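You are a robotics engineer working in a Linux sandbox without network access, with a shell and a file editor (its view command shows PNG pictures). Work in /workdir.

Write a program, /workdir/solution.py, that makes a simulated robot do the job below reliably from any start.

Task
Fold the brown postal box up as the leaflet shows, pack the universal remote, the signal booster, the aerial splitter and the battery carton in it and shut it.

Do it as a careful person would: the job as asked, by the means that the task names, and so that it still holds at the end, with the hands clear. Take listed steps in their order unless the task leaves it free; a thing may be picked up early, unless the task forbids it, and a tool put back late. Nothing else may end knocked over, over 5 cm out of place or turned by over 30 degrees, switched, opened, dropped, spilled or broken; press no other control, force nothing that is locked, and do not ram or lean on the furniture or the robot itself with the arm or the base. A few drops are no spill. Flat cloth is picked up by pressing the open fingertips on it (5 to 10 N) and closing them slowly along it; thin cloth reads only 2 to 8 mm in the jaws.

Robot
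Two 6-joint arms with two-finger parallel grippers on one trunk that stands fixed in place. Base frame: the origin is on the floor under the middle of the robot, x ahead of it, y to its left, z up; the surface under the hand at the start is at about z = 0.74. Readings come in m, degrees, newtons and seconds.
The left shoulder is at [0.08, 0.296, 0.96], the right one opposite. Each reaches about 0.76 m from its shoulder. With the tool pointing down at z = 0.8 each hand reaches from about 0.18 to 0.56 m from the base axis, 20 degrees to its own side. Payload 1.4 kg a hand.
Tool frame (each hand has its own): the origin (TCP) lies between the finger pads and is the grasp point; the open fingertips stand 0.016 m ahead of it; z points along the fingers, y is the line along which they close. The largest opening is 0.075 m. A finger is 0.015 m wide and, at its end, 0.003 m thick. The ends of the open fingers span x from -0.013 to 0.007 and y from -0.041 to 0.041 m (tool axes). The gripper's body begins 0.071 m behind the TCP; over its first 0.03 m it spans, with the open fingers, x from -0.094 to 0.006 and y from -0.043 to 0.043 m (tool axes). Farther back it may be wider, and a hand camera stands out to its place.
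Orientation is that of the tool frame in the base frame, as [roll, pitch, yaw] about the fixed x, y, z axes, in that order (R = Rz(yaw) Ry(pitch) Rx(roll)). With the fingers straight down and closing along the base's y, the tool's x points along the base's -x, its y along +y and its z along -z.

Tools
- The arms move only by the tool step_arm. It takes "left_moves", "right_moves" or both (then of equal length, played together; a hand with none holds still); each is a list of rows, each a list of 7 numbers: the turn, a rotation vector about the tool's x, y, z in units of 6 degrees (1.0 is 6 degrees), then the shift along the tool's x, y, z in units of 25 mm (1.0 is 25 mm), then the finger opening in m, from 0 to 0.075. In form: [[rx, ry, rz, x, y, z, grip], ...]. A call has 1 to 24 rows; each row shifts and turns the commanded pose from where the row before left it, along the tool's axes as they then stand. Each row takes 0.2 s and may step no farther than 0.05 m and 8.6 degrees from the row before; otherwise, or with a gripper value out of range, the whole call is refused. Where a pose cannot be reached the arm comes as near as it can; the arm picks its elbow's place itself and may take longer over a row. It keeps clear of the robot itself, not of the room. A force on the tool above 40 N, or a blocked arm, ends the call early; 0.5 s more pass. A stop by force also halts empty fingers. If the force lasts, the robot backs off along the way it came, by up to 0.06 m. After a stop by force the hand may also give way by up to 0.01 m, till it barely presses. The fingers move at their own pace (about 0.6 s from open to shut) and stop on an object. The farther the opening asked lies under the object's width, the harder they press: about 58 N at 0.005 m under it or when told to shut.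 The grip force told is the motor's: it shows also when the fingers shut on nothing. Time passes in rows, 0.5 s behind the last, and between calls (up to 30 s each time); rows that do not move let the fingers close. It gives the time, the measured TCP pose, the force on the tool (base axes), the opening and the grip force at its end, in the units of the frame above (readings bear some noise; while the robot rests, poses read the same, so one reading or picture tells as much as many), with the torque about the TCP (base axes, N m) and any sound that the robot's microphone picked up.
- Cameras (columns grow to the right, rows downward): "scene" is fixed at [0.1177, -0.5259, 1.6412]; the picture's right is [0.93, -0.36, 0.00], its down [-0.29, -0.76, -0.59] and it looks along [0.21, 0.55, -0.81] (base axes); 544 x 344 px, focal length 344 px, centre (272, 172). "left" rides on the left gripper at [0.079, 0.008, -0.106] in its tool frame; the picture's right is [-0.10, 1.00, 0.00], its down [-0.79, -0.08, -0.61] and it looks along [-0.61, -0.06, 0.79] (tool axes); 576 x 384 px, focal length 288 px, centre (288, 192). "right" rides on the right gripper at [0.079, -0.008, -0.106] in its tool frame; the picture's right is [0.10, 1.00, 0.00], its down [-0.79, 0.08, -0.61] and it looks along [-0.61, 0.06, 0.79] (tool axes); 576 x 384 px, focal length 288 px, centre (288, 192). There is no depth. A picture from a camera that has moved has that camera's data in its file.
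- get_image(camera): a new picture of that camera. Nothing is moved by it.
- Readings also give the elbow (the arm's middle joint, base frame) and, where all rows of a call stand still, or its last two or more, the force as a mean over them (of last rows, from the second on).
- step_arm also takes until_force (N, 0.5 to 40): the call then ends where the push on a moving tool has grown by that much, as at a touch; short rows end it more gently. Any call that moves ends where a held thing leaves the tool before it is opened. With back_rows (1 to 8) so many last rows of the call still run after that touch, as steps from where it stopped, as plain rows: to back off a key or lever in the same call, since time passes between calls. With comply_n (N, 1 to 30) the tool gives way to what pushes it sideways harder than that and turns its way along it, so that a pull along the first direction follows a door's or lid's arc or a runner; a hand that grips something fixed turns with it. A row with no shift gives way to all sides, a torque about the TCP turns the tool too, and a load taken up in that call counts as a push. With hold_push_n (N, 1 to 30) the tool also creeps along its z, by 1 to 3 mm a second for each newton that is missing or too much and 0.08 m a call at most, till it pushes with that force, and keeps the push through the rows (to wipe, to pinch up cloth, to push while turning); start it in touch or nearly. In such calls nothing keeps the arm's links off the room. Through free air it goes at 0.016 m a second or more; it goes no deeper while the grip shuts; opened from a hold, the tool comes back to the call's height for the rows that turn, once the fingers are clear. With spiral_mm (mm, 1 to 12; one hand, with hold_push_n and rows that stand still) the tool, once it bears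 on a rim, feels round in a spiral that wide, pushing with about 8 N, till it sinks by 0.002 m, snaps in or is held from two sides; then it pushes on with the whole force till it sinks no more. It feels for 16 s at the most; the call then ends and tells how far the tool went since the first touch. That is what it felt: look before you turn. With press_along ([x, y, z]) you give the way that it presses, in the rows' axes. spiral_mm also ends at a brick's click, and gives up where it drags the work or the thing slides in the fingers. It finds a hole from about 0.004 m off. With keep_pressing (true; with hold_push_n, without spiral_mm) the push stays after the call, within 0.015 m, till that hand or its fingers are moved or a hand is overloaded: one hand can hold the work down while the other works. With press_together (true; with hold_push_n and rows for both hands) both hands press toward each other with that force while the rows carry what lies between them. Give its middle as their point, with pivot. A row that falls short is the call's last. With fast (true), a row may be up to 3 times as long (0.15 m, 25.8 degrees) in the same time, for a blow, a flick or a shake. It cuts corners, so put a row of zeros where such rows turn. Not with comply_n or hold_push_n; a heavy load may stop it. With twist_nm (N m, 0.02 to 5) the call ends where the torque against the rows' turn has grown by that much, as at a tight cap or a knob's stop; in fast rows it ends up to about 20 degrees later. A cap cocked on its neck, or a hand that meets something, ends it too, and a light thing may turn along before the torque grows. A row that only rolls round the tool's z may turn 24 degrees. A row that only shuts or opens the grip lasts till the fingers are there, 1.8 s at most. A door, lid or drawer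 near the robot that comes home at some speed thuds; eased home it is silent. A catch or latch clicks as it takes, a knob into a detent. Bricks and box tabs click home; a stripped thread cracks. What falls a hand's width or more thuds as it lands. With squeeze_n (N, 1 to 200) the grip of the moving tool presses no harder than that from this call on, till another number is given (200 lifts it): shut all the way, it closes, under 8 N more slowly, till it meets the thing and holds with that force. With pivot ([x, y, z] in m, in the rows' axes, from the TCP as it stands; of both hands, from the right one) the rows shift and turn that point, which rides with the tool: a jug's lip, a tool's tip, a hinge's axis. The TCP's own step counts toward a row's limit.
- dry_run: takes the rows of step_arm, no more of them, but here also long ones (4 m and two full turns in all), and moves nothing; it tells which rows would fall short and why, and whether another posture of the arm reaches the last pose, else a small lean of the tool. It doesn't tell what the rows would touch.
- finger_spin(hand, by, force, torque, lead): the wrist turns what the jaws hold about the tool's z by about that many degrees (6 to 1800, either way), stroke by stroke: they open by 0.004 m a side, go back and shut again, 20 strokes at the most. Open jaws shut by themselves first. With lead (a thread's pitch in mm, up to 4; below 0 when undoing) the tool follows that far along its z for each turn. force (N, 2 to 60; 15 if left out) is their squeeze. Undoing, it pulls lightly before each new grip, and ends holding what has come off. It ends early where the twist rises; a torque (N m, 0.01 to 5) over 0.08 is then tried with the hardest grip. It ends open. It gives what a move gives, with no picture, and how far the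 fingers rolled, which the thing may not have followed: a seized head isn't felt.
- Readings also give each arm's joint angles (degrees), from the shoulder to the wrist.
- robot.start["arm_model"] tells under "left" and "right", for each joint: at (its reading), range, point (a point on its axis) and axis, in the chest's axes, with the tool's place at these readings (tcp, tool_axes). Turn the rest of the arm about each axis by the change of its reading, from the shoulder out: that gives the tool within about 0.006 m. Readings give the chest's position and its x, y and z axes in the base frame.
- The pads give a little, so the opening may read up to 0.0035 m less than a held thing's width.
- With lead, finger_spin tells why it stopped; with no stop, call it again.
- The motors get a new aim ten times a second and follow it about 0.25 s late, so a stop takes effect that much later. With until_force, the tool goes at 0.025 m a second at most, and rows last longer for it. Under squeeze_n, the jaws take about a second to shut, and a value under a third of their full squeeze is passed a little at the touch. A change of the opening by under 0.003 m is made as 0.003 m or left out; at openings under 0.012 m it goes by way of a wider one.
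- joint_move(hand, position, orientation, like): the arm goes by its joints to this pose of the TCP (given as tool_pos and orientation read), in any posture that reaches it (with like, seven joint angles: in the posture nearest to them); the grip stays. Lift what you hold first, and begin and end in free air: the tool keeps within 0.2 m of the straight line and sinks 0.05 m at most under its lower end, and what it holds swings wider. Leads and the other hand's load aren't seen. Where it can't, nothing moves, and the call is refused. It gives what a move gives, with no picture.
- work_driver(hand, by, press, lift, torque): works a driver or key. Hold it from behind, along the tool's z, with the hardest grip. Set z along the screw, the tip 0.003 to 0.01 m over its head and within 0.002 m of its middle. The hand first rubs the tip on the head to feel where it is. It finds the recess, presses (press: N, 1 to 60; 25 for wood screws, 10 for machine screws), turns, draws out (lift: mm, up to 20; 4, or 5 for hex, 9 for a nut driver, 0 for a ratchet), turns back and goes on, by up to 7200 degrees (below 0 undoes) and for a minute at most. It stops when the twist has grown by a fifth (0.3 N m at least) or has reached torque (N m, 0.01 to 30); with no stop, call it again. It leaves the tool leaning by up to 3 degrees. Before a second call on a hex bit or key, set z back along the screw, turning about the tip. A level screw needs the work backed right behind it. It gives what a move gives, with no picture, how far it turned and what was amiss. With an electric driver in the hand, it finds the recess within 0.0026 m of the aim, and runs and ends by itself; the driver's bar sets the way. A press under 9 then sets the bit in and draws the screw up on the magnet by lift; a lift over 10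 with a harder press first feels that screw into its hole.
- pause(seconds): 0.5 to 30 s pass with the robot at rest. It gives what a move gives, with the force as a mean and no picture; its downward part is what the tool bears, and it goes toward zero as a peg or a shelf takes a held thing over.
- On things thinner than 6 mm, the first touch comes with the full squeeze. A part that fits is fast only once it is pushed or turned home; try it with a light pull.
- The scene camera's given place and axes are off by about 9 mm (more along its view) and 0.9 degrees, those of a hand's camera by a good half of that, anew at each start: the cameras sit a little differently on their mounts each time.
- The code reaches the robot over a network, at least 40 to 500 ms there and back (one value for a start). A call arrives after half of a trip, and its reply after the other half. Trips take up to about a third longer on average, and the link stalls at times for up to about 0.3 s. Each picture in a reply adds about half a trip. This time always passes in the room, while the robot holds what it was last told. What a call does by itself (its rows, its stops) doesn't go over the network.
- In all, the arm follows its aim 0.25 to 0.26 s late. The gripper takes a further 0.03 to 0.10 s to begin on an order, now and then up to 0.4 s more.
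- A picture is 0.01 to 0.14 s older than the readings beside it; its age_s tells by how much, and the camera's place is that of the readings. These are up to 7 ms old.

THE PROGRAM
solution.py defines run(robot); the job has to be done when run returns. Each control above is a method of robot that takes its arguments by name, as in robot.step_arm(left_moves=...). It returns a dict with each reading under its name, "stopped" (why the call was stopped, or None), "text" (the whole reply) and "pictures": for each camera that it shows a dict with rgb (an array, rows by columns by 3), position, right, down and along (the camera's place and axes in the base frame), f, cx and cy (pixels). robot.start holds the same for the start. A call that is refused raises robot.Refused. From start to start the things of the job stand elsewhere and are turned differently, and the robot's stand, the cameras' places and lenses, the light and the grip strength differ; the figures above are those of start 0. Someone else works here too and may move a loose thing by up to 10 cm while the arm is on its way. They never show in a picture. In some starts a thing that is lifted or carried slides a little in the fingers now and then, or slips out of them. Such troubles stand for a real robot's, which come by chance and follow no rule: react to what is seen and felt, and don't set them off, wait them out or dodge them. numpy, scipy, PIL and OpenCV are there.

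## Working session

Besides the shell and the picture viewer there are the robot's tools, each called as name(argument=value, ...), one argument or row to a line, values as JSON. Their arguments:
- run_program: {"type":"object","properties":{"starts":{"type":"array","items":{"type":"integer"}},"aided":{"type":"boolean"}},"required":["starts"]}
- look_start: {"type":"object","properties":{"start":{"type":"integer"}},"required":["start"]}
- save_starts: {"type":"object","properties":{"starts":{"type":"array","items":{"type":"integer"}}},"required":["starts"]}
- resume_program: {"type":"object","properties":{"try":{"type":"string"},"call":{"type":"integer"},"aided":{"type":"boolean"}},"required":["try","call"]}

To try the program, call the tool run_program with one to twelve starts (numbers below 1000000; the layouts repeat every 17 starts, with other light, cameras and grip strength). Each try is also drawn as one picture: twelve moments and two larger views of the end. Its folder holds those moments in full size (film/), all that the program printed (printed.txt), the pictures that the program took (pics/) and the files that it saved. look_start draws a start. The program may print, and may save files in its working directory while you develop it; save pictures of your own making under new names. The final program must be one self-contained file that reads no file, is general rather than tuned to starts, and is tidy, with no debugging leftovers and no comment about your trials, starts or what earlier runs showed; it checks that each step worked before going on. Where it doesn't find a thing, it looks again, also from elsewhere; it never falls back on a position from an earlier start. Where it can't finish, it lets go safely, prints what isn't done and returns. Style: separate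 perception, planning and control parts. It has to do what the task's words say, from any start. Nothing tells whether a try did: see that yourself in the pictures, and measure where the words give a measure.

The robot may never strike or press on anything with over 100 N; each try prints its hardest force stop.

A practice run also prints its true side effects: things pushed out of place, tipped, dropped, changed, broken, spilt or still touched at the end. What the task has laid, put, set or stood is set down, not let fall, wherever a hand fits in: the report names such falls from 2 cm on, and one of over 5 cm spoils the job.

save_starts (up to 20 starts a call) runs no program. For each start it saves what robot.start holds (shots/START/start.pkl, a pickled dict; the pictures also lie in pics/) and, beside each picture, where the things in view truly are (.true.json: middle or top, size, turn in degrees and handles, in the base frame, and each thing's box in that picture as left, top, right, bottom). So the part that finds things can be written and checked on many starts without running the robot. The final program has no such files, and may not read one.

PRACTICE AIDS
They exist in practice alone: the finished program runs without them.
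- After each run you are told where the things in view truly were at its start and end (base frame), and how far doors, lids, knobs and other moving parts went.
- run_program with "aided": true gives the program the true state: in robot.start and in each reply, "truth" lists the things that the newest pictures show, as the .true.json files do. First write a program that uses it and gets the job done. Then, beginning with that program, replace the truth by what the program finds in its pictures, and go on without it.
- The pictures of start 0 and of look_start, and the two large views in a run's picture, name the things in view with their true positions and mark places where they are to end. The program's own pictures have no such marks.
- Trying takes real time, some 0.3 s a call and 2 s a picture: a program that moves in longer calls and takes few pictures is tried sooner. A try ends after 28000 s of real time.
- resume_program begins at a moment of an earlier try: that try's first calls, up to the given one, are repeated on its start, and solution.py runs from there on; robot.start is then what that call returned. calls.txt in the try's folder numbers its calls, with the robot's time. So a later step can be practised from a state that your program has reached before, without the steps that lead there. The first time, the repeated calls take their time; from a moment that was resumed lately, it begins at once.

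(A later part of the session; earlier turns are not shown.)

View /workdir/tmp/leaf1.png

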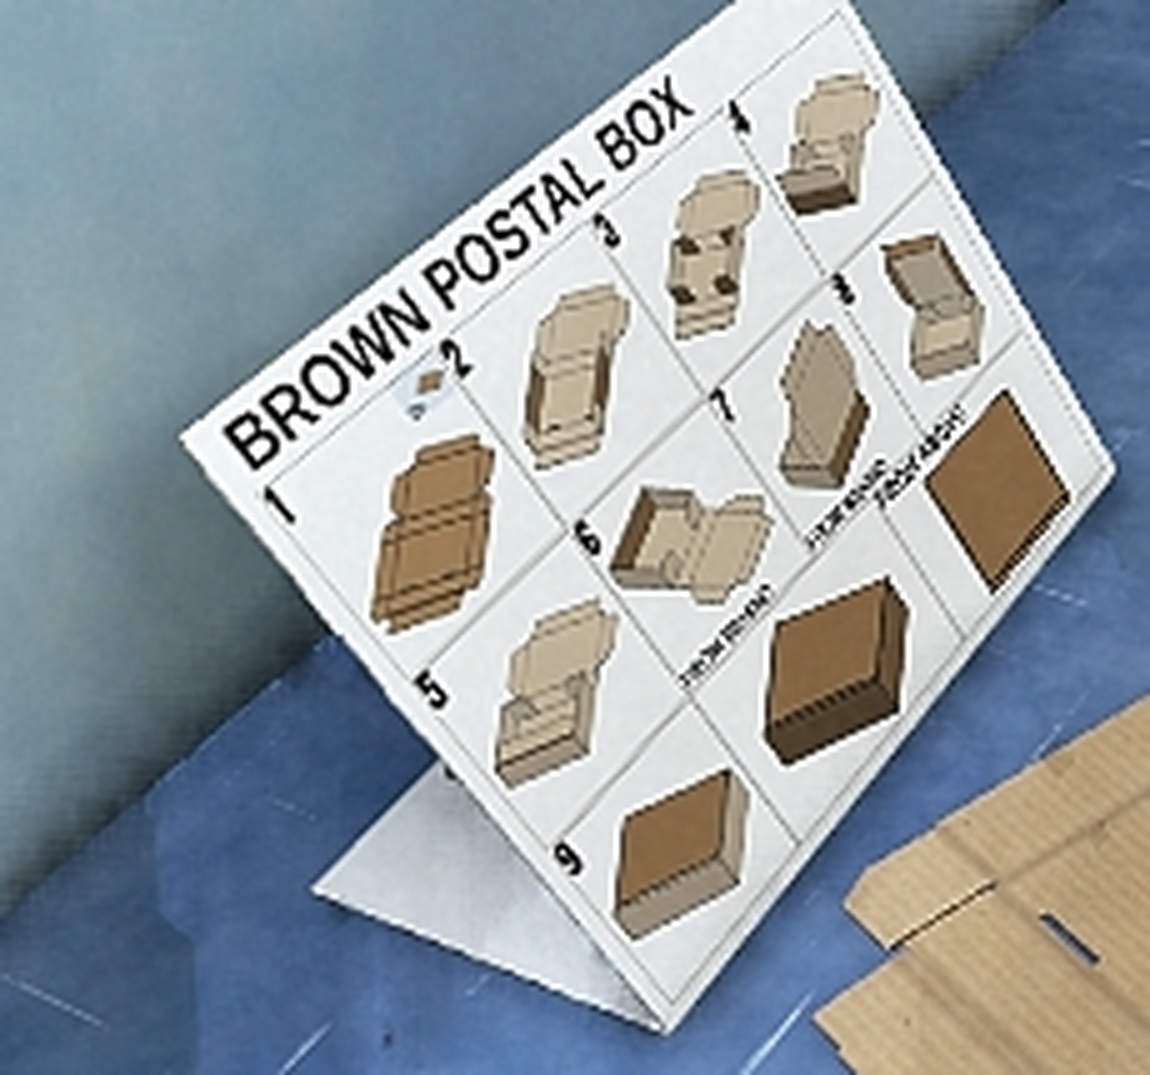

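```bash
cd /workdir; mkdir -p dev; cat > dev/kin.py <<'E'
import numpy as np
from scipy.spatial.transform import Rotation as Rot

def rpy(a): return Rot.from_euler('xyz', a, degrees=True).as_matrix()
def to_rpy(R): return Rot.from_matrix(R).as_euler('xyz', degrees=True)
def rotv(v): return Rot.from_rotvec(v).as_matrix()
def logr(R): return Rot.from_matrix(R).as_rotvec()
def unit(v):
    v=np.asarray(v,float); return v/np.linalg.norm(v)
def frame(z,x):
    z=unit(z); x=np.asarray(x,float); x=unit(x-z*(x@z)); return np.c_[x,np.cross(z,x),z]
E
cat > solution.py <<'E'
import numpy as np, os, sys, time
from scipy.spatial.transform import Rotation as Rot
def rpy(a): return Rot.from_euler('xyz', a, degrees=True).as_matrix()
def to_rpy(R): return Rot.from_matrix(R).as_euler('xyz', degrees=True)
def unit(v):
    v=np.asarray(v,float); return v/np.linalg.norm(v)
def frame(z,x):
    z=unit(z); x=np.asarray(x,float); x=unit(x-z*(x@z)); return np.c_[x,np.cross(z,x),z]
def short(r,h):
    print(r['time'],r[h+'_tool_pos'],r[h+'_orientation'],r[h+'_wrist_force'],r[h+'_joint angles'],r['stopped'],list(r.get('pictures',{})))
def run(robot):
    print(os.getcwd(), [k for k in robot.start], dir(robot))
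    r=robot.step_arm(left_moves=[[0,0,0,0,0,0,0.075]])
    print(r['text']); print(list(r))
    for i in range(3):
        r=robot.step_arm(left_moves=[[0,0,0,0,0,0,0.075]]); short(r,'left')
    for i in range(6):
        r=robot.step_arm(left_moves=[[0,0,0,0,0,0.08,0.075]]); short(r,'left')
    for i in range(6):
        r=robot.step_arm(left_moves=[[0,0,0,0,0,-0.08,0.075]]); short(r,'left')
    for i in range(6):
        r=robot.step_arm(left_moves=[[0,0,0,0.08,0,0,0.075]]); short(r,'left')
    for i in range(6):
        r=robot.step_arm(left_moves=[[0,0,0,-0.08,0,0,0.075]]); short(r,'left')
    r=robot.dry_run(left_moves=[[0,0,0,-10,0,0,0.075],[0,0,0,-10,0,0,0.075]]); print(r)
    r=robot.get_image(camera='left'); print(r['text'], list(r))
    r=robot.pause(seconds=0.5); print(r['text'])
    for pos,z in [([0.45,0.2,0.93],[0.9,-0.45,0.15]),([0.5,0.17,0.9],[0.9,-0.45,0.15])]:
        R=frame(z,[0,0,-1])
        try:
            r=robot.joint_move(hand='left',position=pos,orientation=list(to_rpy(R))); print(r['text'])
        except robot.Refused as e: print('refused',e)
        robot.get_image(camera='left')
        break
    robot.get_image(camera='scene')
E
python3 - <<'E'
import pickle, numpy as np
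np.set_printoptions(precision=4,suppress=True,linewidth=200)
for s in range(17):
    d=pickle.load(open(f'shots/{s}/start.pkl','rb'))
    p=d['pictures']
    print(s,d['left_tool_pos'],d['right_tool_pos'],d['chest position'],p['scene']['position'],p['scene']['f'],p['scene']['rgb'].shape,p['left']['f'],p['right']['f'],p['left']['rgb'].shape)
E
```

```text
0 [0.318, 0.2376, 1.027] [0.2936, -0.4109, 0.9512] [0.0001, 0.0, 0.96] [ 0.1177 -0.5259  1.6412] 344.0 (344, 544, 3) 288.2 288.2 (384, 576, 3)
1 [0.2516, 0.1046, 1.0218] [0.3111, -0.1214, 0.9519] [0.0, 0.0001, 0.9598] [0.1239 0.6398 1.4761] 437.9 (344, 544, 3) 288.2 288.2 (384, 576, 3)
2 [0.3584, 0.1697, 0.9519] [0.3017, -0.144, 1.0197] [-0.0, 0.0001, 0.96] [-0.0807 -0.9601  2.2346] 472.6 (344, 544, 3) 288.2 288.2 (384, 576, 3)
3 [0.3177, 0.1018, 0.9532] [0.2965, -0.1531, 0.9889] [0.0, -0.0001, 0.9599] [0.0675 0.7565 1.4133] 453.9 (344, 544, 3) 288.2 288.2 (384, 576, 3)
4 [0.3212, 0.5361, 0.9528] [0.3177, -0.1068, 0.9529] [0.0001, 0.0001, 0.9601] [ 0.3596 -0.7502  1.4507] 370.2 (344, 544, 3) 288.2 288.2 (384, 576, 3)
5 [0.2374, 0.4862, 0.9786] [0.3162, -0.108, 0.9521] [-0.0001, -0.0001, 0.96] [ 0.2253 -0.7763  1.8992] 466.3 (344, 544, 3) 288.2 288.2 (384, 576, 3)
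6 [0.3472, 0.1885, 0.9519] [0.2709, -0.0319, 0.9522] [0.0, -0.0001, 0.96] [-0.2563 -0.8405  2.1213] 472.6 (344, 544, 3) 288.2 288.2 (384, 576, 3)
7 [0.2679, 0.0514, 0.9767] [0.2915, -0.1626, 0.9952] [0.0, 0.0, 0.96] [ 0.3368 -0.7961  1.6263] 337.5 (344, 544, 3) 288.2 288.2 (384, 576, 3)
8 [0.3174, 0.103, 0.9723] [0.3396, -0.2018, 0.9804] [-0.0001, -0.0, 0.9598] [ 0.315  -0.8131  1.4985] 341.2 (344, 544, 3) 288.2 288.2 (384, 576, 3)
9 [0.3162, 0.1118, 0.9515] [0.3152, -0.1106, 0.9519] [-0.0001, 0.0, 0.9601] [0.1218 0.7488 1.3648] 439.5 (344, 544, 3) 288.2 288.2 (384, 576, 3)
10 [0.3369, 0.2093, 0.9527] [0.3239, -0.0836, 0.9532] [-0.0001, 0.0001, 0.9599] [0.1077 1.4149 1.872 ] 472.6 (344, 544, 3) 288.2 288.2 (384, 576, 3)
11 [0.2677, 0.0543, 0.9521] [0.3367, -0.2068, 0.952] [-0.0001, -0.0001, 0.9599] [0.1221 0.7573 1.4746] 427.8 (344, 544, 3) 288.2 288.2 (384, 576, 3)
12 [0.2722, 0.0375, 0.9519] [0.3328, -0.2591, 0.9517] [0.0, 0.0, 0.96] [-0.3883  1.6584  2.2177] 472.6 (344, 544, 3) 288.2 288.2 (384, 576, 3)
13 [0.3202, 0.0891, 0.9527] [0.3484, -0.1861, 0.9517] [-0.0, 0.0, 0.9601] [ 0.0996 -1.068   1.6082] 472.6 (344, 544, 3) 288.2 288.2 (384, 576, 3)
14 [0.3194, 0.0984, 0.9778] [0.3724, -0.2537, 0.9517] [0.0001, 0.0001, 0.9599] [ 0.1058 -1.0849  1.7096] 433.7 (344, 544, 3) 288.2 288.2 (384, 576, 3)
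15 [0.3744, 0.2314, 0.9526] [0.3235, -0.0906, 0.9526] [-0.0, 0.0001, 0.9601] [-0.0135  0.0025  2.2148] 472.6 (344, 544, 3) 288.2 288.2 (384, 576, 3)
16 [0.3147, 0.1136, 0.9528] [0.3139, -0.1132, 0.9528] [0.0001, -0.0, 0.9598] [0.3742 0.6753 1.3688] 343.6 (344, 544, 3) 288.2 288.2 (384, 576, 3)
```

```bash
cd /workdir; python3 - <<'E'
import pickle, numpy as np
np.set_printoptions(precision=4,suppress=True,linewidth=200)
d=pickle.load(open('shots/0/start.pkl','rb'));p=d['pictures']['scene']
for u,v in [(302,119),(372,208),(177,72),(275,344)]:
    r=p['along']+p['right']*(u-p['cx'])/p['f']+p['down']*(v-p['cy'])/p['f']
    print(p['position']+r*(0.74-p['position'][2])/r[2])
E
python3 - <<'E'
s=open('/workdir/solution.py').read()
i=s.index('    for pos,z in')
s=s[:i]+'''    for pos,z in [([0.45,0.2,1.0],[0.6,-0.15,-0.75]),([0.5,0.18,0.96],[0.6,-0.15,-0.75]),([0.5,0.13,0.93],[0.6,-0.15,-0.7]),([0.40,0.1,0.95],[-0.1,0,-1])]:
        R=frame(z,[-1,0.25,0])
        try:
            r=robot.joint_move(hand='left',position=pos,orientation=list(to_rpy(R))); print(r['text'])
        except robot.Refused as e: print('refused',e)
        robot.get_image(camera='left')
    robot.get_image(camera='scene')
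'''
open('/workdir/solution.py','w').write(s)
E
```

```text
[0.5394 0.2685 0.74  ]
[ 0.5849 -0.1479  0.74  ]
[0.1695 0.6977 0.74  ]
[ 0.1778 -0.3891  0.74  ]
```

run_program(
  starts=[0],
  aided=true,
)

```text
start 0: the program ran to its end; ended at 29 s after 40 calls; force stops 0; side effects: none; picture: runs/002_start0/film.png
truly, at the start (base frame, m): brown postal box middle [0.321, 0.082, 0.741], turned -177.0 degrees; universal remote middle [0.435, 0.46, 0.749], turned -163.0 degrees; brown postal box inside top [0.321, 0.081, 0.743], turned -177.0 degrees; signal booster middle [0.614, -0.173, 0.751], turned -76.0 degrees; aerial splitter middle [0.363, -0.322, 0.748], turned 140.0 degrees; battery carton middle [0.243, 0.437, 0.748], turned -157.0 degrees; brown postal box inner wall middle [0.312, 0.244, 0.741], turned to -0.0 degrees (shut 90.0, open 0.0); brown postal box wall top middle [0.314, 0.216, 0.741], turned to -0.0 degrees (shut 90.0, open 0.0); brown postal box lid flap middle [0.337, -0.221, 0.741], turned to 0.0 degrees (shut 90.0, open 0.0); brown postal box front wall middle [0.315, 0.188, 0.741], turned to -0.0 degrees (shut 90.0, open 0.0); brown postal box left front ear middle [0.441, 0.196, 0.741], turned to -0.0 degrees (shut 90.0, open 0.0); brown postal box right front ear middle [0.189, 0.183, 0.741], turned to -0.0 degrees (shut 90.0, open 0.0); brown postal box left side middle [0.447, 0.089, 0.741], turned to 0.0 degrees (shut 90.0, open 0.0); brown postal box right side middle [0.195, 0.075, 0.741], turned to 0.0 degrees (shut 90.0, open 0.0); brown postal box right lid wing middle [0.217, -0.134, 0.741], turned to 0.0 degrees (shut 90.0, open 0.0); brown postal box lid middle [0.332, -0.125, 0.741],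 turned to 0.0 degrees (shut 90.0, open 0.0)
truly, at the end (base frame, m): brown postal box middle [0.321, 0.082, 0.741], turned -177.0 degrees; universal remote middle [0.435, 0.46, 0.749], turned -163.0 degrees; brown postal box inside top [0.321, 0.081, 0.743], turned -177.0 degrees; signal booster middle [0.614, -0.173, 0.751], turned -76.0 degrees; aerial splitter middle [0.363, -0.322, 0.748], turned 140.0 degrees; battery carton middle [0.243, 0.437, 0.748], turned -157.0 degrees; brown postal box left side middle [0.447, 0.089, 0.741], turned to 0.0 degrees (shut 90.0, open 0.0); leaflet middle [0.673, 0.108, 0.873], turned -81.0 degrees; brown postal box left front ear middle [0.441, 0.196, 0.741], turned to -0.0 degrees (shut 90.0, open 0.0); brown postal box left back ear middle [0.452, -0.017, 0.741], turned to 0.0 degrees (shut 90.0, open 0.0); brown postal box front wall middle [0.315, 0.188, 0.741], turned to -0.0 degrees (shut 90.0, open 0.0); brown postal box wall top middle [0.314, 0.216, 0.741], turned to -0.0 degrees (shut 90.0, open 0.0); brown postal box lid flap middle [0.337, -0.221, 0.741], turned to 0.0 degrees (shut 90.0, open 0.0); brown postal box inner wall middle [0.312, 0.244, 0.741], turned to -0.0 degrees (shut 90.0, open 0.0); brown postal box back wall middle [0.327, -0.024, 0.741], turned to -0.0 degrees (shut 90.0, open 0.0); brown postal box left lid wing middle [0.448, -0.122, 0.741], turned to 0.0 degrees (shut 90.0, open 0.0)
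truly, parts that move: brown postal box inner wall turns from 90 (shut) to 0 (open) degrees: -0 at the start, -0 to -0 on the way, -0 at the end; brown postal box wall top turns from 90 (shut) to 0 (open) degrees: -0 at the start, -0 to -0 on the way, -0 at the end; brown postal box lid flap turns from 90 (shut) to 0 (open) degrees: 0 at the start, 0 to 0 on the way, 0 at the end; brown postal box front wall turns from 90 (shut) to 0 (open) degrees: -0 at the start, -0 to -0 on the way, -0 at the end; brown postal box left front ear turns from 90 (shut) to 0 (open) degrees: -0 at the start, -0 to -0 on the way, -0 at the end; brown postal box right front ear turns from 90 (shut) to 0 (open) degrees: -0 at the start, -0 to -0 on the way, -0 at the end; brown postal box left side turns from 90 (shut) to 0 (open) degrees: 0 at the start, 0 to 0 on the way, 0 at the end; brown postal box right side turns from 90 (shut) to 0 (open) degrees: 0 at the start, 0 to 0 on the way, 0 at the end
 -0.6, 179.4]
right_wrist_force: [1.1, 0.4, 0.5]
right_mean force: [0.3, -0.19, 0.59]
right_torque: [-0.01, 0.01, 0.01]
right_opening: 0.0752
right_grasp_force: 0.1
right_joint angles: [-21.7, 6.7, 0.0, 104.2, 69.6, 90.3, -21.1]
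right_elbow: [0.107, -0.3189, 1.2221]
chest position: [0.0001, 0.0, 0.96]
chest axes: [[1.0, 0.0, 0.0], [0.0, 1.0, 0.0], [0.0, 0.0, 1.0]]
time: 26.0
left_tool_pos: [0.4373, 0.2027, 0.9929]
left_orientation: [-179.1, 35.8, 167.3]
left_wrist_force: [4.3, -0.7, 0.6]
left_torque: [-0.02, 0.09, 0.04]
left_opening: 0.0752
left_grasp_force: 0.2
left_joint angles: [14.3, 2.8, 0.0, 103.3, 38.1, 90.0, 1.3]
left_elbow: [0.092, 0.292, 1.2239]
right_tool_pos: [0.2935, -0.4109, 0.9511]
right_orientation: [-179.9, -0.6, 179.4]
right_wrist_force: [0.2, -0.5, 0.3]
right_torque: [0.01, 0.0, 0.0]
right_opening: 0.0752
right_grasp_force: 0.1
right_joint angles: [-21.7, 6.7, 0.0, 104.2, 69.6, 90.3, -21.1]
right_elbow: [0.107, -0.3189, 1.2221]
chest position: [0.0001, 0.0, 0.96]
chest axes: [[1.0, 0.0, 0.0], [0.0, 1.0, 0.0], [0.0, 0.0, 1.0]]
time: 27.1
left_tool_pos: [0.4935, 0.1812, 0.9579]
left_orientation: [-179.7, 38.0, 165.7]
left_wrist_force: [-3.3, 0.8, -0.4]
left_torque: [0.01, 0.07, 0.0]
left_opening: 0.0752
left_grasp_force: 0.0
left_joint angles: [15.4, 14.7, 0.0, 98.4, 28.8, 90.4, 0.9]
left_elbow: [0.144, 0.277, 1.2151]
right_tool_pos: [0.2935, -0.4109, 0.9511]
right_orientation: [-179.8, -0.6, 179.4]
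right_wrist_force: [0.0, 0.0, 0.0]
right_torque: [-0.03, -0.02, 0.0]
right_opening: 0.0752
right_grasp_force: 0.1
right_joint angles: [-21.7, 6.7, 0.0, 104.2, 69.6, 90.3, -21.1]
right_elbow: [0.107, -0.3189, 1.2221]
chest position: [0.0001, 0.0, 0.96]
chest axes: [[1.0, 0.0, 0.0], [0.0, 1.0, 0.0], [0.0, 0.0, 1.0]]
time: 28.2
left_tool_pos: [0.494, 0.1308, 0.9291]
left_orientation: [-180.0, 39.8, 164.6]
left_wrist_force: [0.2, -0.4, 1.2]
left_torque: [0.04, 0.04, -0.07]
left_opening: 0.0752
left_grasp_force: 0.1
left_joint angles: [22.4, 18.5, 0.0, 101.0, 20.9, 94.5, 5.4]
left_elbow: [0.1558, 0.2599, 1.2099]
right_tool_pos: [0.2935, -0.4109, 0.9511]
right_orientation: [-179.8, -0.6, 179.4]
right_wrist_force: [0.9, 0.4, -0.4]
right_torque: [-0.02, 0.0, -0.01]
right_opening: 0.0752
right_grasp_force: 0.1
right_joint angles: [-21.7, 6.7, 0.0, 104.2, 69.6, 90.3, -21.1]
right_elbow: [0.107, -0.3189, 1.2221]
chest position: [0.0001, 0.0, 0.96]
chest axes: [[1.0, 0.0, 0.0], [0.0, 1.0, 0.0], [0.0, 0.0, 1.0]]
refused it found no way there; nothing moved
```

```bash
cd /workdir; ls runs/002_start0 runs/002_start0/pics; head -c 7000 runs/002_start0/printed.txt; head -5 runs/002_start0/calls.txt
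```

```text
runs/002_start0:
calls.txt
film
film.png
pics
printed.txt
solution.py

runs/002_start0/pics:
000_left.json
000_left.png
000_right.json
000_right.png
000_scene.json
000_scene.png
034_left.json
034_left.png
037_left.json
037_left.png
040_left.json
040_left.png
042_left.json
042_left.png
044_left.json
044_left.png
045_scene.json
045_scene.png
/workdir/runs/002_start0 ['stopped', 'text', 'time', 'left_tool_pos', 'left_orientation', 'left_wrist_force', 'left_torque', 'left_opening', 'left_grasp_force', 'left_joint angles', 'left_elbow', 'right_tool_pos', 'right_orientation', 'right_wrist_force', 'right_torque', 'right_opening', 'right_grasp_force', 'right_joint angles', 'right_elbow', 'chest position', 'chest axes', 'truth', 'pictures', 'arm_model'] ['Refused', '__class__', '__delattr__', '__dict__', '__dir__', '__doc__', '__eq__', '__firstlineno__', '__format__', '__ge__', '__getattr__', '__getattribute__', '__getstate__', '__gt__', '__hash__', '__init__', '__init_subclass__', '__le__', '__lt__', '__module__', '__ne__', '__new__', '__reduce__', '__reduce_ex__', '__repr__', '__setattr__', '__sizeof__', '__static_attributes__', '__str__', '__subclasshook__', '__weakref__', '_answer', '_n', 'start']
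time: 0.8
left_tool_pos: [0.318, 0.2378, 1.027]
left_orientation: [179.7, 0.5, 179.6]
left_wrist_force: [0.3, 0.8, -0.2]
left_mean force: [-0.16, 0.27, -0.01]
left_torque: [0.0, 0.01, -0.01]
left_opening: 0.0752
left_grasp_force: 0.0
left_joint angles: [11.9, 8.4, 0.0, 84.7, 86.4, 90.4, 11.5]
left_elbow: [0.1169, 0.288, 1.2211]
right_tool_pos: [0.2937, -0.4108, 0.9512]
right_orientation: [-179.8, -0.6, 179.4]
right_wrist_force: [-0.1, -0.2, 0.3]
right_mean force: [0.01, -0.2, 0.28]
right_torque: [-0.01, 0.0, 0.02]
right_opening: 0.0752
right_grasp_force: 0.1
right_joint angles: [-21.6, 6.7, 0.0, 104.1, 69.6, 90.3, -21.1]
right_elbow: [0.107, -0.3189, 1.2221]
left joints allow a turn about the tool's z of: [140.0, -110.0]
chest position: [0.0001, 0.0, 0.96]
chest axes: [[1.0, 0.0, 0.0], [0.0, 1.0, 0.0], [0.0, 0.0, 1.0]]
['stopped', 'text', 'time', 'left_tool_pos', 'left_orientation', 'left_wrist_force', 'left_mean force', 'left_torque', 'left_opening', 'left_grasp_force', 'left_joint angles', 'left_elbow', 'right_tool_pos', 'right_orientation', 'right_wrist_force', 'right_mean force', 'right_torque', 'right_opening', 'right_grasp_force', 'right_joint angles', 'right_elbow', "left joints allow a turn about the tool's z of", 'chest position', 'chest axes', 'truth', 'pictures']
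1.6 [0.318, 0.2378, 1.0271] [179.7, 0.5, 179.6] [0.9, 0.0, 0.0] [11.9, 8.4, 0.0, 84.7, 86.4, 90.4, 11.5] None []
2.5 [0.318, 0.2378, 1.0271] [179.7, 0.5, 179.6] [0.3, 0.4, 0.3] [11.9, 8.4, 0.0, 84.7, 86.4, 90.4, 11.5] None []
3.3 [0.318, 0.2378, 1.0271] [179.7, 0.5, 179.6] [0.9, -0.2, -0.5] [11.9, 8.4, 0.0, 84.7, 86.4, 90.4, 11.5] None []
4.1 [0.3167, 0.2382, 1.0257] [179.6, 0.2, 179.6] [2.2, 0.5, 1.3] [11.9, 8.4, 0.0, 85.2, 86.4, 90.4, 11.5] None []
5.0 [0.3163, 0.2381, 1.0236] [179.6, 0.0, 179.5] [0.9, 0.9, 0.9] [11.9, 8.4, 0.0, 85.6, 86.1, 90.4, 11.5] None []
5.9 [0.3165, 0.238, 1.0204] [179.6, 0.0, 179.5] [3.7, -0.8, 1.8] [11.9, 8.3, 0.0, 86.4, 85.4, 90.4, 11.5] None []
6.7 [0.3172, 0.2379, 1.0197] [179.6, 0.1, 179.6] [3.6, -1.2, 2.2] [11.9, 8.3, 0.0, 86.6, 85.1, 90.4, 11.5] None []
7.6 [0.3165, 0.2381, 1.0168] [179.6, -0.1, 179.6] [3.0, -1.3, 2.5] [11.9, 8.3, 0.0, 87.4, 84.6, 90.4, 11.5] None []
8.4 [0.3162, 0.238, 1.0156] [179.6, -0.1, 179.6] [3.7, -0.3, 1.7] [11.9, 8.1, 0.0, 87.8, 84.2, 90.4, 11.5] None []
9.2 [0.3172, 0.2381, 1.0156] [179.6, 0.1, 179.6] [-0.2, -0.3, -2.5] [11.9, 8.2, 0.0, 87.7, 84.1, 90.4, 11.5] None []
10.1 [0.3186, 0.2375, 1.0176] [179.7, 0.6, 179.6] [-1.1, 0.1, -2.4] [11.9, 8.2, 0.0, 87.2, 84.2, 90.4, 11.5] None []
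10.9 [0.3194, 0.2378, 1.0199] [179.8, 0.8, 179.6] [-2.0, 0.3, -1.7] [11.9, 8.2, 0.0, 86.5, 84.6, 90.4, 11.5] None []
11.8 [0.3192, 0.2378, 1.0217] [179.8, 0.8, 179.6] [-3.0, 0.1, -3.1] [11.8, 8.2, 0.0, 86.1, 85.0, 90.4, 11.5] None []
12.6 [0.3192, 0.2374, 1.0244] [179.8, 0.9, 179.6] [-2.9, 0.4, -2.0] [11.9, 8.2, 0.0, 85.5, 85.5, 90.4, 11.5] None []
13.4 [0.3191, 0.2375, 1.0263] [179.8, 0.9, 179.6] [-3.8, 0.8, -1.7] [11.9, 8.3, 0.0, 85.0, 85.9, 90.4, 11.5] None []
14.2 [0.3179, 0.2374, 1.027] [179.8, 0.8, 179.5] [3.8, -0.7, 2.3] [12.0, 8.2, 0.0, 85.0, 86.1, 90.4, 11.5] None []
15.1 [0.3152, 0.2378, 1.0263] [179.7, 0.5, 179.4] [3.1, -0.3, 0.7] [12.0, 7.7, 0.0, 85.7, 86.1, 90.4, 11.5] None []
16.0 [0.3134, 0.238, 1.0267] [179.7, 0.6, 179.4] [4.6, 0.2, 1.9] [12.1, 7.3, 0.0, 86.0, 86.1, 90.4, 11.5] None []
16.8 [0.3109, 0.2383, 1.0269] [179.7, 0.6, 179.3] [3.7, 0.1, 1.2] [12.1, 6.8, 0.0, 86.6, 86.1, 90.4, 11.5] None []
17.6 [0.3086, 0.2388, 1.0264] [179.7, 0.4, 179.3] [3.0, 0.1, 0.9] [12.2, 6.4, 0.0, 87.2, 86.1, 90.4, 11.5] None []
18.4 [0.3067, 0.2384, 1.0267] [179.7, 0.4, 179.2] [3.2, -1.0, 1.4] [12.3, 6.0, 0.0, 87.6, 86.1, 90.4, 11.5] None []
19.3 [0.3076, 0.2382, 1.027] [179.7, 0.5, 179.2] [-2.9, 1.4, -2.5] [12.3, 6.1, 0.0, 87.3, 86.1, 90.4, 11.5] None []
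20.1 [0.3094, 0.2378, 1.0269] [179.7, 0.6, 179.2] [-2.9, 0.8, -2.0] [12.3, 6.5, 0.0, 86.9, 86.1, 90.4, 11.5] None []
20.9 [0.3114, 0.2383, 1.0271] [179.7, 0.6, 179.4] [-3.4, -0.3, -2.7] [12.1, 6.9, 0.0, 86.4, 86.1, 90.4, 11.5] None []
21.8 [0.3138, 0.2377, 1.0271] [179.7, 0.7, 179.3] [-2.9, 0.6, -2.6] [12.1, 7.3, 0.0, 86.0, 86.1, 90.4, 11.5] None []
22.6 [0.3159, 0.2378, 1.027] [179.7, 0.7, 179.5] [-2.9, 0.4, -2.8] [12.0, 7.8, 0.0, 85.4, 86.2, 90.4, 11.5] None []
23.4 [0.3185, 0.2375, 1.0268] [179.8, 0.8, 179.5] [-3.9, 0.6, -3.1] [12.0, 8.3, 0.0, 84.8, 86.2, 90.4, 11.5] None []
{'stopped': None, 'text': 'left hand would fall short: row 1, 2 (row 1: joint 4 at its end (1 is at the shoulder); short by 0.211 m and 0.0 degrees; no clear posture reaches the last pose from here)', 'left hand would fall short': 'row 1, 2 (row 1: joint 4 at its end (1 is at the shoulder); short by 0.211 m and 0.0 degrees; no clear posture reaches the last pose from here)', 'truth': [{'name': 'brown postal box', 'centre': [0.321, 0.082, 0.741], 'size': [0.203, 0.163, 0.003], 'yaw': -177.0, 'tilt': 0, 'foot_top_z': [0.74, 0.743]}, {'name': 'universal remote', 'centre': [0.435, 0.46, 0.749], 'size': [0.042, 0.14, 0.019], 'yaw': -163.0, 'tilt': 0, 'foot_top_z': [0.74, 0.759]}, {'name': 'brown postal box inside', 'top': [0.321, 0.081, 0.743], 'size': [0.176, 0.126], 'yaw': -177.0}, {'name': 'signal booster', 'centre': [0.614, -0.173, 0.751], 'size': [0.046, 0.083, 0.022], 'yaw': -76.0, 'tilt': 0, 'foot_top_z': [0.74, 0.762]}, {'name': 'aerial splitter', 'centre': [0.363, -0.322, 0.748], 'size': [0.048, 0.046, 0.017], 'yaw': 140.0, 'tilt': 0, 'foot_top_z': [0.74, 0.757]}, {'name': 'battery carton', 'centre': [0.243, 0.437, 0.748], 'size': [0.031, 0.054, 0.016], 'yaw': -157.0, 'tilt': 0, 'foot_top_z':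 [0.74, 0.756]}, {'name': 'brown postal box inner wall', 'centre': [0.312, 0.244, 0.741], 'handles': [[0.311, 0.26, 0.741]], 'moves': 'turns', 'axis': [1.0, 0.05, 0.0], 'pivot': [0.313, 0.219, 0.741], 'now': -0.0, 'shut_open': [90.0, 0.0]}, {'name': 'brown postal box wall top', 'centre': [0.314, 0.216, 0.741], 'moves': 'turns', 'axis': [1.0, 0.05, 0.0], 'pivot': [0.314, 0.213, 0.741], 'now': -0.0, 'shut_open': [90.0, 0.0]}, {'name': 'brown postal box lid flap', 'centre': [0.337, -0.221, 0.7411 0.8 s step_arm
2 1.6 s step_arm
3 2.5 s step_arm
4 3.3 s step_arm
5 4.1 s step_arm
```

```bash
cd /workdir; python3 - <<'E'
from PIL import Image
a=Image.open('runs/002_start0/pics/037_left.png').rotate(180)
b=Image.open('runs/002_start0/pics/040_left.png').rotate(180)
c=Image.open('runs/002_start0/pics/042_left.png').rotate(180)
M=Image.new('RGB',(576*3,384))
for k,i in enumerate([a,b,c]): M.paste(i,(576*k,0))
M.save('tmp/a.png')
E
```

```text
(no output)
```

View /workdir/tmp/a.png

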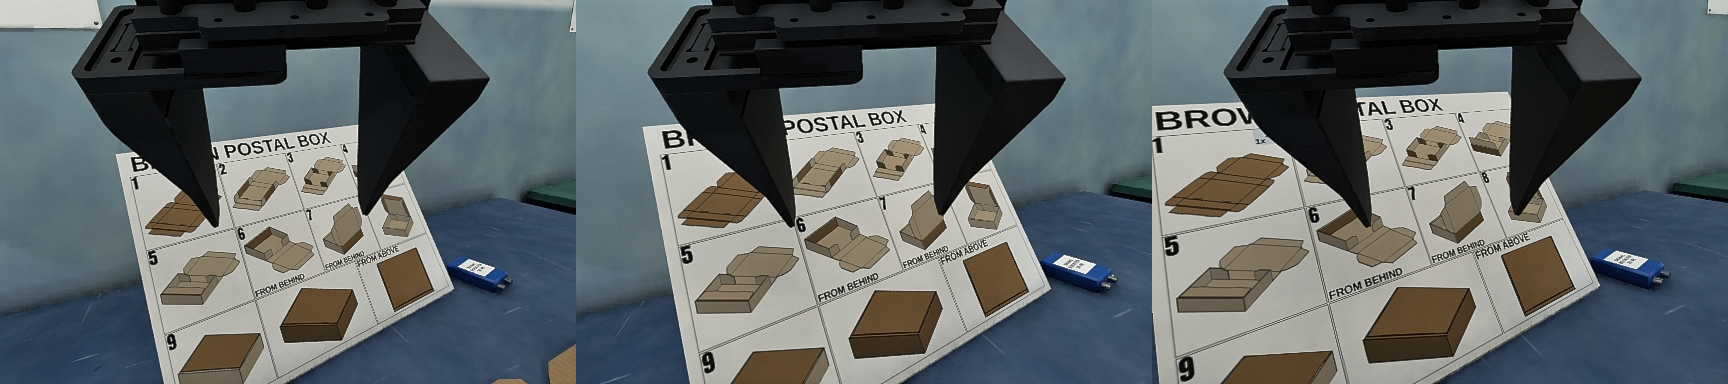

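```bash
cd /workdir; python3 - <<'E'
from PIL import Image
c=Image.open('runs/002_start0/pics/042_left.png').rotate(180).crop((0,90,460,384))
b=Image.open('runs/002_start0/pics/040_left.png').rotate(180).crop((180,120,440,280))
M=Image.new('RGB',(1500,1800))
M.paste(c.resize((int(c.width*3.2),int(c.height*3.2)),Image.BICUBIC),(0,0))
M.paste(b.resize((int(b.width*5.3),int(b.height*5.3)),Image.BICUBIC),(0,945))
M.save('tmp/a.png')
E
```

```text
(no output)
```

View /workdir/tmp/a.png

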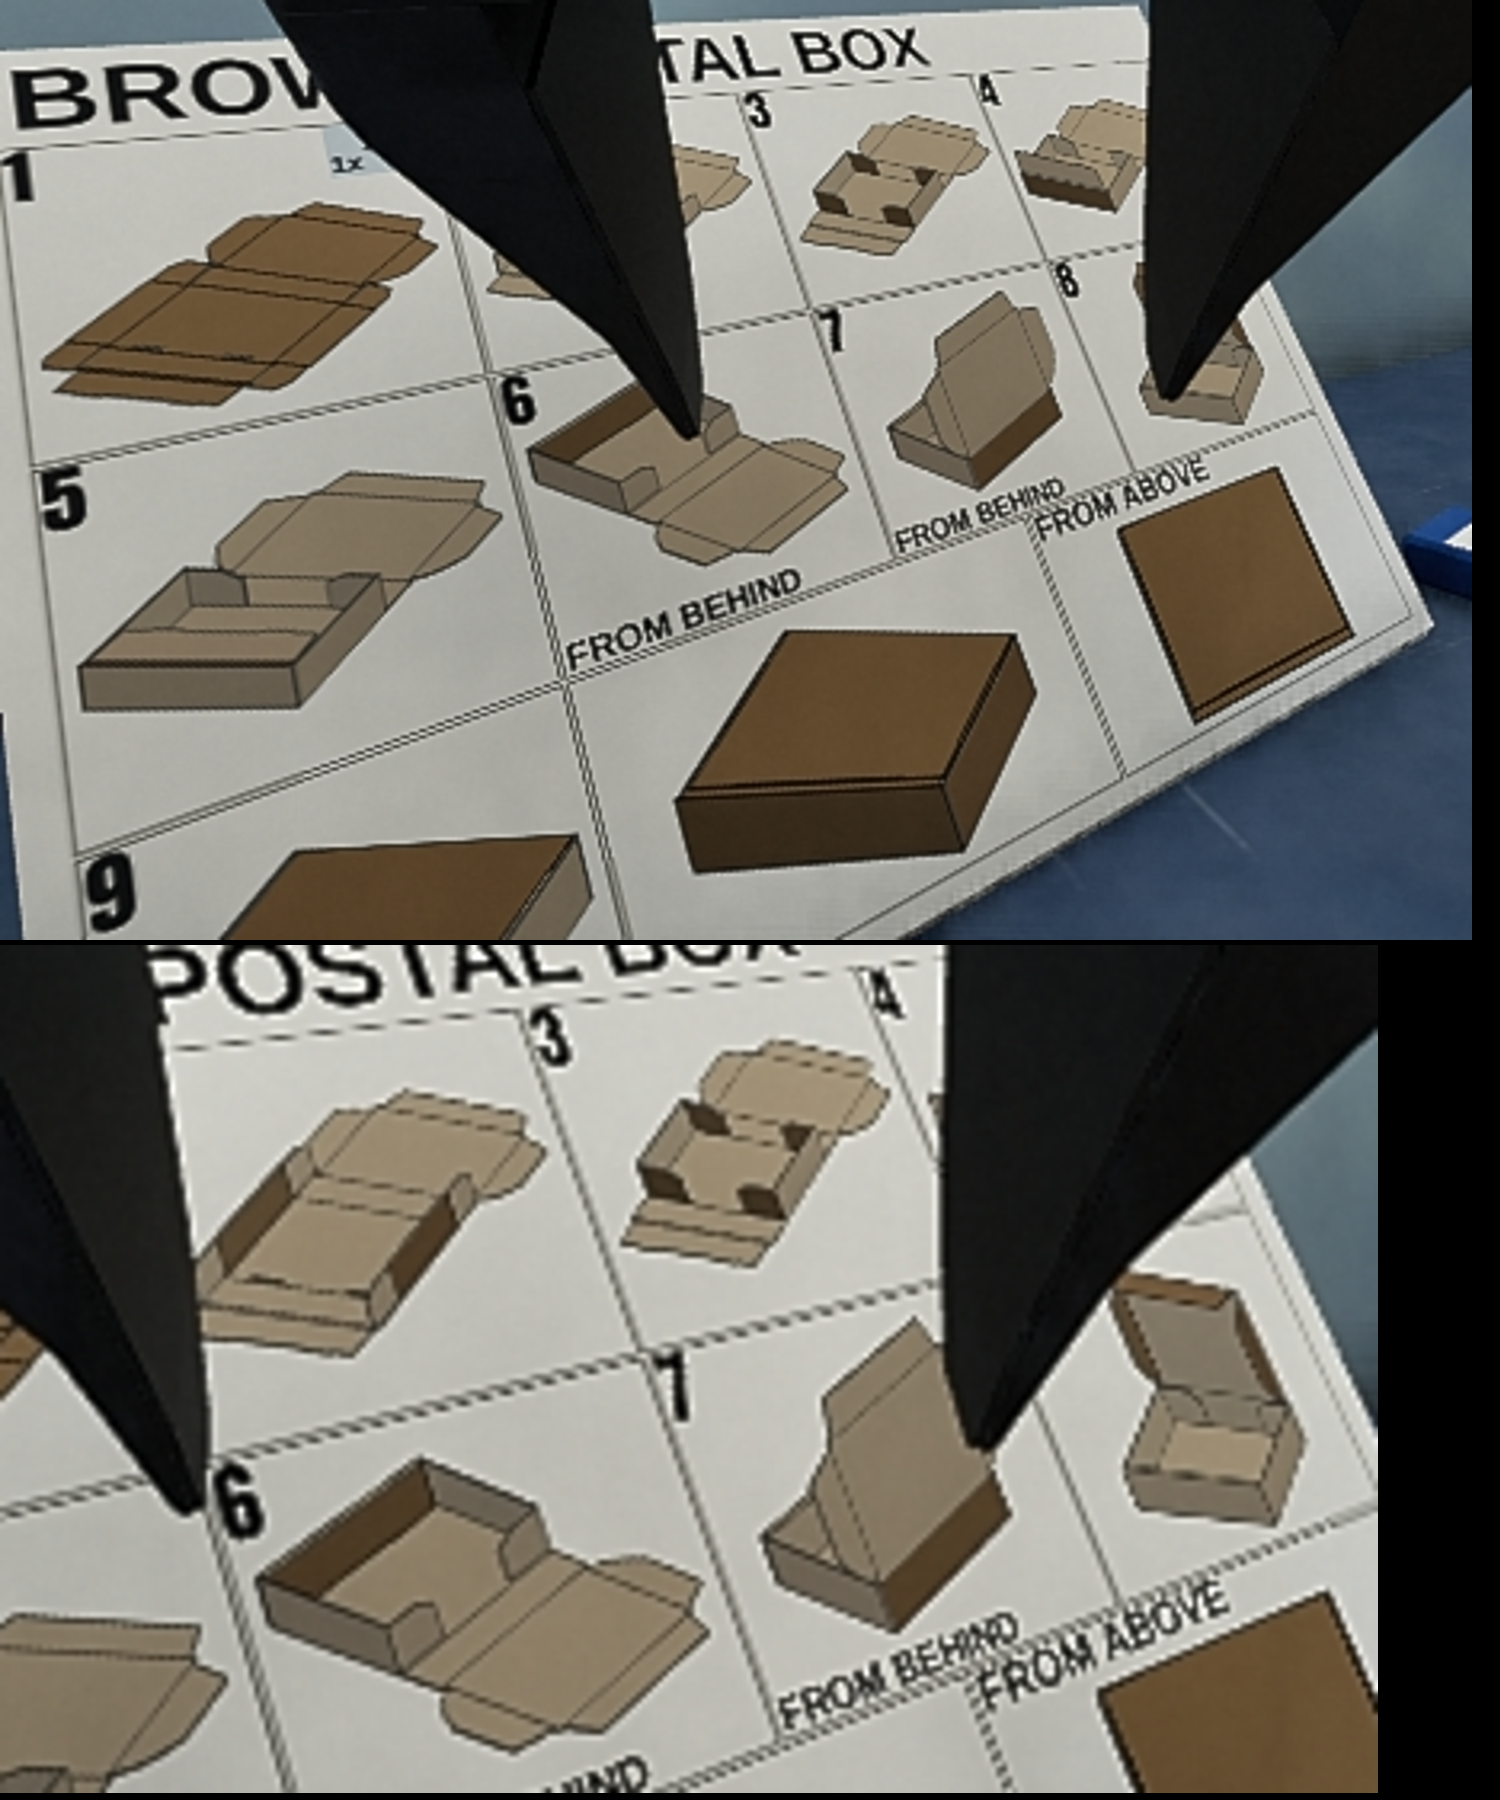

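```bash
cd /workdir
cat > dev/kin.py <<'E'
import numpy as np
from scipy.spatial.transform import Rotation as Rot

EX, EY, EZ = np.eye(3)

def rpy(a): return Rot.from_euler('xyz', a, degrees=True).as_matrix()
def to_rpy(R): return Rot.from_matrix(R).as_euler('xyz', degrees=True)
def rotv(v): return Rot.from_rotvec(v).as_matrix()
def logr(R): return Rot.from_matrix(R).as_rotvec()
def rot(axis, deg): return rotv(np.asarray(axis, float) * np.radians(deg))
def unit(v):
    v = np.asarray(v, float); return v / np.linalg.norm(v)
def frame(z, x):
    z = unit(z); x = np.asarray(x, float); x = unit(x - z * (x @ z)); return np.c_[x, np.cross(z, x), z]
def pose(p, R):
    T = np.eye(4); T[:3, :3] = R; T[:3, 3] = p; return T
def inv(T): return pose(-T[:3, :3].T @ T[:3, 3], T[:3, :3].T)
def apply(T, p): return np.asarray(p, float) @ T[:3, :3].T + T[:3, 3]

SIDE = {'left': 1.0, 'right': -1.0}
UPPER, FORE, FORE_BEND, WRIST, HAND, HAND_OFF = 0.264, 0.2523, 13.76, 0.074, 0.167, 0.044
LIMITS = np.array([[-148, 173], [-88, 118], [2, 175], [-88, 88], [2, 178], [-118, 118]], float)

def links(hand, q):
    """Shoulder, elbow, wrist pitch and wrist yaw points and the tool pose for six joint angles."""
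    s = SIDE[hand]
    B = rot(EZ, -s * q[0])
    shoulder = np.array([0.06, 0.3 * s, 0.96]) + 0.02 * B[:, 0]
    elbow = shoulder + UPPER * (B @ rot(EY, q[1]))[:, 2]
    wrist = elbow + FORE * (B @ rot(EY, q[1] + q[2] - FORE_BEND))[:, 2]
    P = B @ rot(EY, q[1] + q[2] + q[3])
    knuckle = wrist + WRIST * P[:, 2]
    R = P @ rot(EX, -s * (q[4] - 90)) @ rot(EZ, -s * q[5])
    return shoulder, elbow, wrist, knuckle, pose(knuckle + HAND * R[:, 2] + HAND_OFF * R[:, 0], R)

def fk(hand, q): return links(hand, q)[4]

def ik(hand, T):
    s = SIDE[hand]; R = T[:3, :3]
    k = T[:3, 3] - HAND * R[:, 2] - HAND_OFF * R[:, 0] - [0.06, 0.3 * s, 0.96]
    az = np.degrees(np.arctan2(k[1], k[0]))
    L = rot(EZ, -az) @ R
    z = L[:, 2]
    side = -np.degrees(np.arcsin(np.clip(z[1], -1, 1)))
    pitch = np.degrees(np.arctan2(z[0], z[2])) % 360
    M = (rot(EY, pitch) @ rot(EX, side)).T @ L
    roll = np.degrees(np.arctan2(M[1, 0], M[0, 0]))
    r = np.hypot(k[0], k[1]) - 0.02 - WRIST * np.sin(np.radians(pitch))
    h = k[2] - WRIST * np.cos(np.radians(pitch))
    c = (r * r + h * h - UPPER ** 2 - FORE ** 2) / (2 * UPPER * FORE)
    if abs(c) > 1: return None
    bend = np.arccos(c)
    lean = np.degrees(np.arctan2(r, h) - np.arctan2(FORE * np.sin(bend), UPPER + FORE * np.cos(bend)))
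    elbow = np.degrees(bend) + FORE_BEND
    return np.array([-s * az, lean, elbow, pitch - lean - elbow, 90 - s * side, -s * roll])

def margin(hand, T):
    q = ik(hand, T)
    if q is None: return -99.0
    m = np.minimum(q - LIMITS[:, 0], LIMITS[:, 1] - q)
    m[2] = min(m[2], q[2] - FORE_BEND - 15)
    return m.min()
E
python3 - <<'E'
import sys; sys.path.insert(0,'/workdir/dev')
from kin import *
import pickle
np.set_printoptions(precision=4,suppress=True,linewidth=200)
for s in range(0,17,3):
    d=pickle.load(open(f'/workdir/shots/{s}/start.pkl','rb'))
    for h in SIDE:
        q=np.delete(d[h+'_joint angles'],2)
        T=fk(h,q); Tm=pose(d[h+'_tool_pos'],rpy(d[h+'_orientation']))
        print(h,q,(T[:3,3]-Tm[:3,3])*1000,np.degrees(logr(T[:3,:3].T@Tm[:3,:3])),ik(h,Tm)-q)
q=[22.4, 18.5, 101.0, 20.9, 94.5, 5.4];T=fk('left',q);print(T[:3,3],to_rpy(T[:3,:3]),'vs [0.494, 0.1308, 0.9291] [-180.0, 39.8, 164.6]')
E
```

```text
left [11.9  8.4 84.7 86.5 90.4 11.5] [-0.1862  0.297  -0.5138] [ 0.0131 -0.0288  0.1   ] [ 0.0572  0.0521 -0.1838  0.1013 -0.0067 -0.0429]
right [-21.6   6.7 104.1  69.6  90.3 -21.1] [ 0.5647  0.2112 -0.5477] [-0.0367  0.019   0.1004] [-0.1061 -0.0765 -0.0361  0.143  -0.0267 -0.0055]
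left [33.1 19.3 88.  72.2 89.5 32.6] [ 0.0711  0.1244 -0.716 ] [ 0.0094  0.0518 -0.0019] [ 0.006   0.0291 -0.1932  0.2026 -0.0358  0.0076]
right [27.5  9.5 92.2 78.  89.6 26.9] [ 0.1212  0.0339 -0.5105] [-0.0076 -0.0134  0.0006] [ 0.0043 -0.0374 -0.0744  0.0964 -0.0006  0.0049]
left [18.8 17.4 90.9 71.9 90.3 18.2] [ 0.046   0.1201 -0.8737] [-0.0525  0.0037 -0.0002] [ 0.0442  0.0026 -0.2016  0.2191  0.0486  0.0446]
right [46.3 21.5 85.2 72.9 89.6 45.7] [ 0.167   0.0355 -0.495 ] [-0.0344 -0.0069  0.0014] [ 0.0062 -0.0665 -0.0215  0.0585 -0.019   0.0078]
left [32.2 17.9 90.2 71.5 90.2 31.5] [ 0.0071  0.3782 -0.7071] [-0.0385 -0.0544  0.0009] [ 0.0816  0.0067 -0.1791  0.1464  0.0619  0.0806]
right [32.2 17.9 90.1 71.6 89.6 31.7] [ 0.1002  0.0715 -0.4227] [-0.0495  0.0301  0.0011] [-0.0286 -0.0342 -0.0454  0.0795 -0.0581 -0.0276]
left [45.9 20.7 86.3 72.5 90.4 45.3] [ 0.263  -0.0097 -0.6776] [0.027  0.0362 0.1021] [ 0.0167 -0.0327 -0.1033  0.1423 -0.0446 -0.0853]
right [ 7.2 10.3 99.7 69.6 89.5  6.6] [ 0.1911  0.1529 -0.6265] [0.0432 0.039  0.1005] [-0.0166 -0.0212 -0.1114  0.1764  0.0383  0.0835]
left [11.  20.2 86.8 72.5 90.3 10.6] [ 0.2194  0.0897 -0.5058] [0.0038 0.0463 0.1005] [ 0.0268 -0.0049 -0.1007  0.1505 -0.012  -0.0735]
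right [34.5 22.  84.4 73.3 90.5 34.1] [ 0.0601 -0.0972 -0.8409] [-0.0458 -0.0713  0.0001] [ 0.0186 -0.0898 -0.0781  0.0834  0.0021  0.0179]
[0.4946 0.1306 0.9284] [179.9852  39.813  164.6155] vs [0.494, 0.1308, 0.9291] [-180.0, 39.8, 164.6]
```

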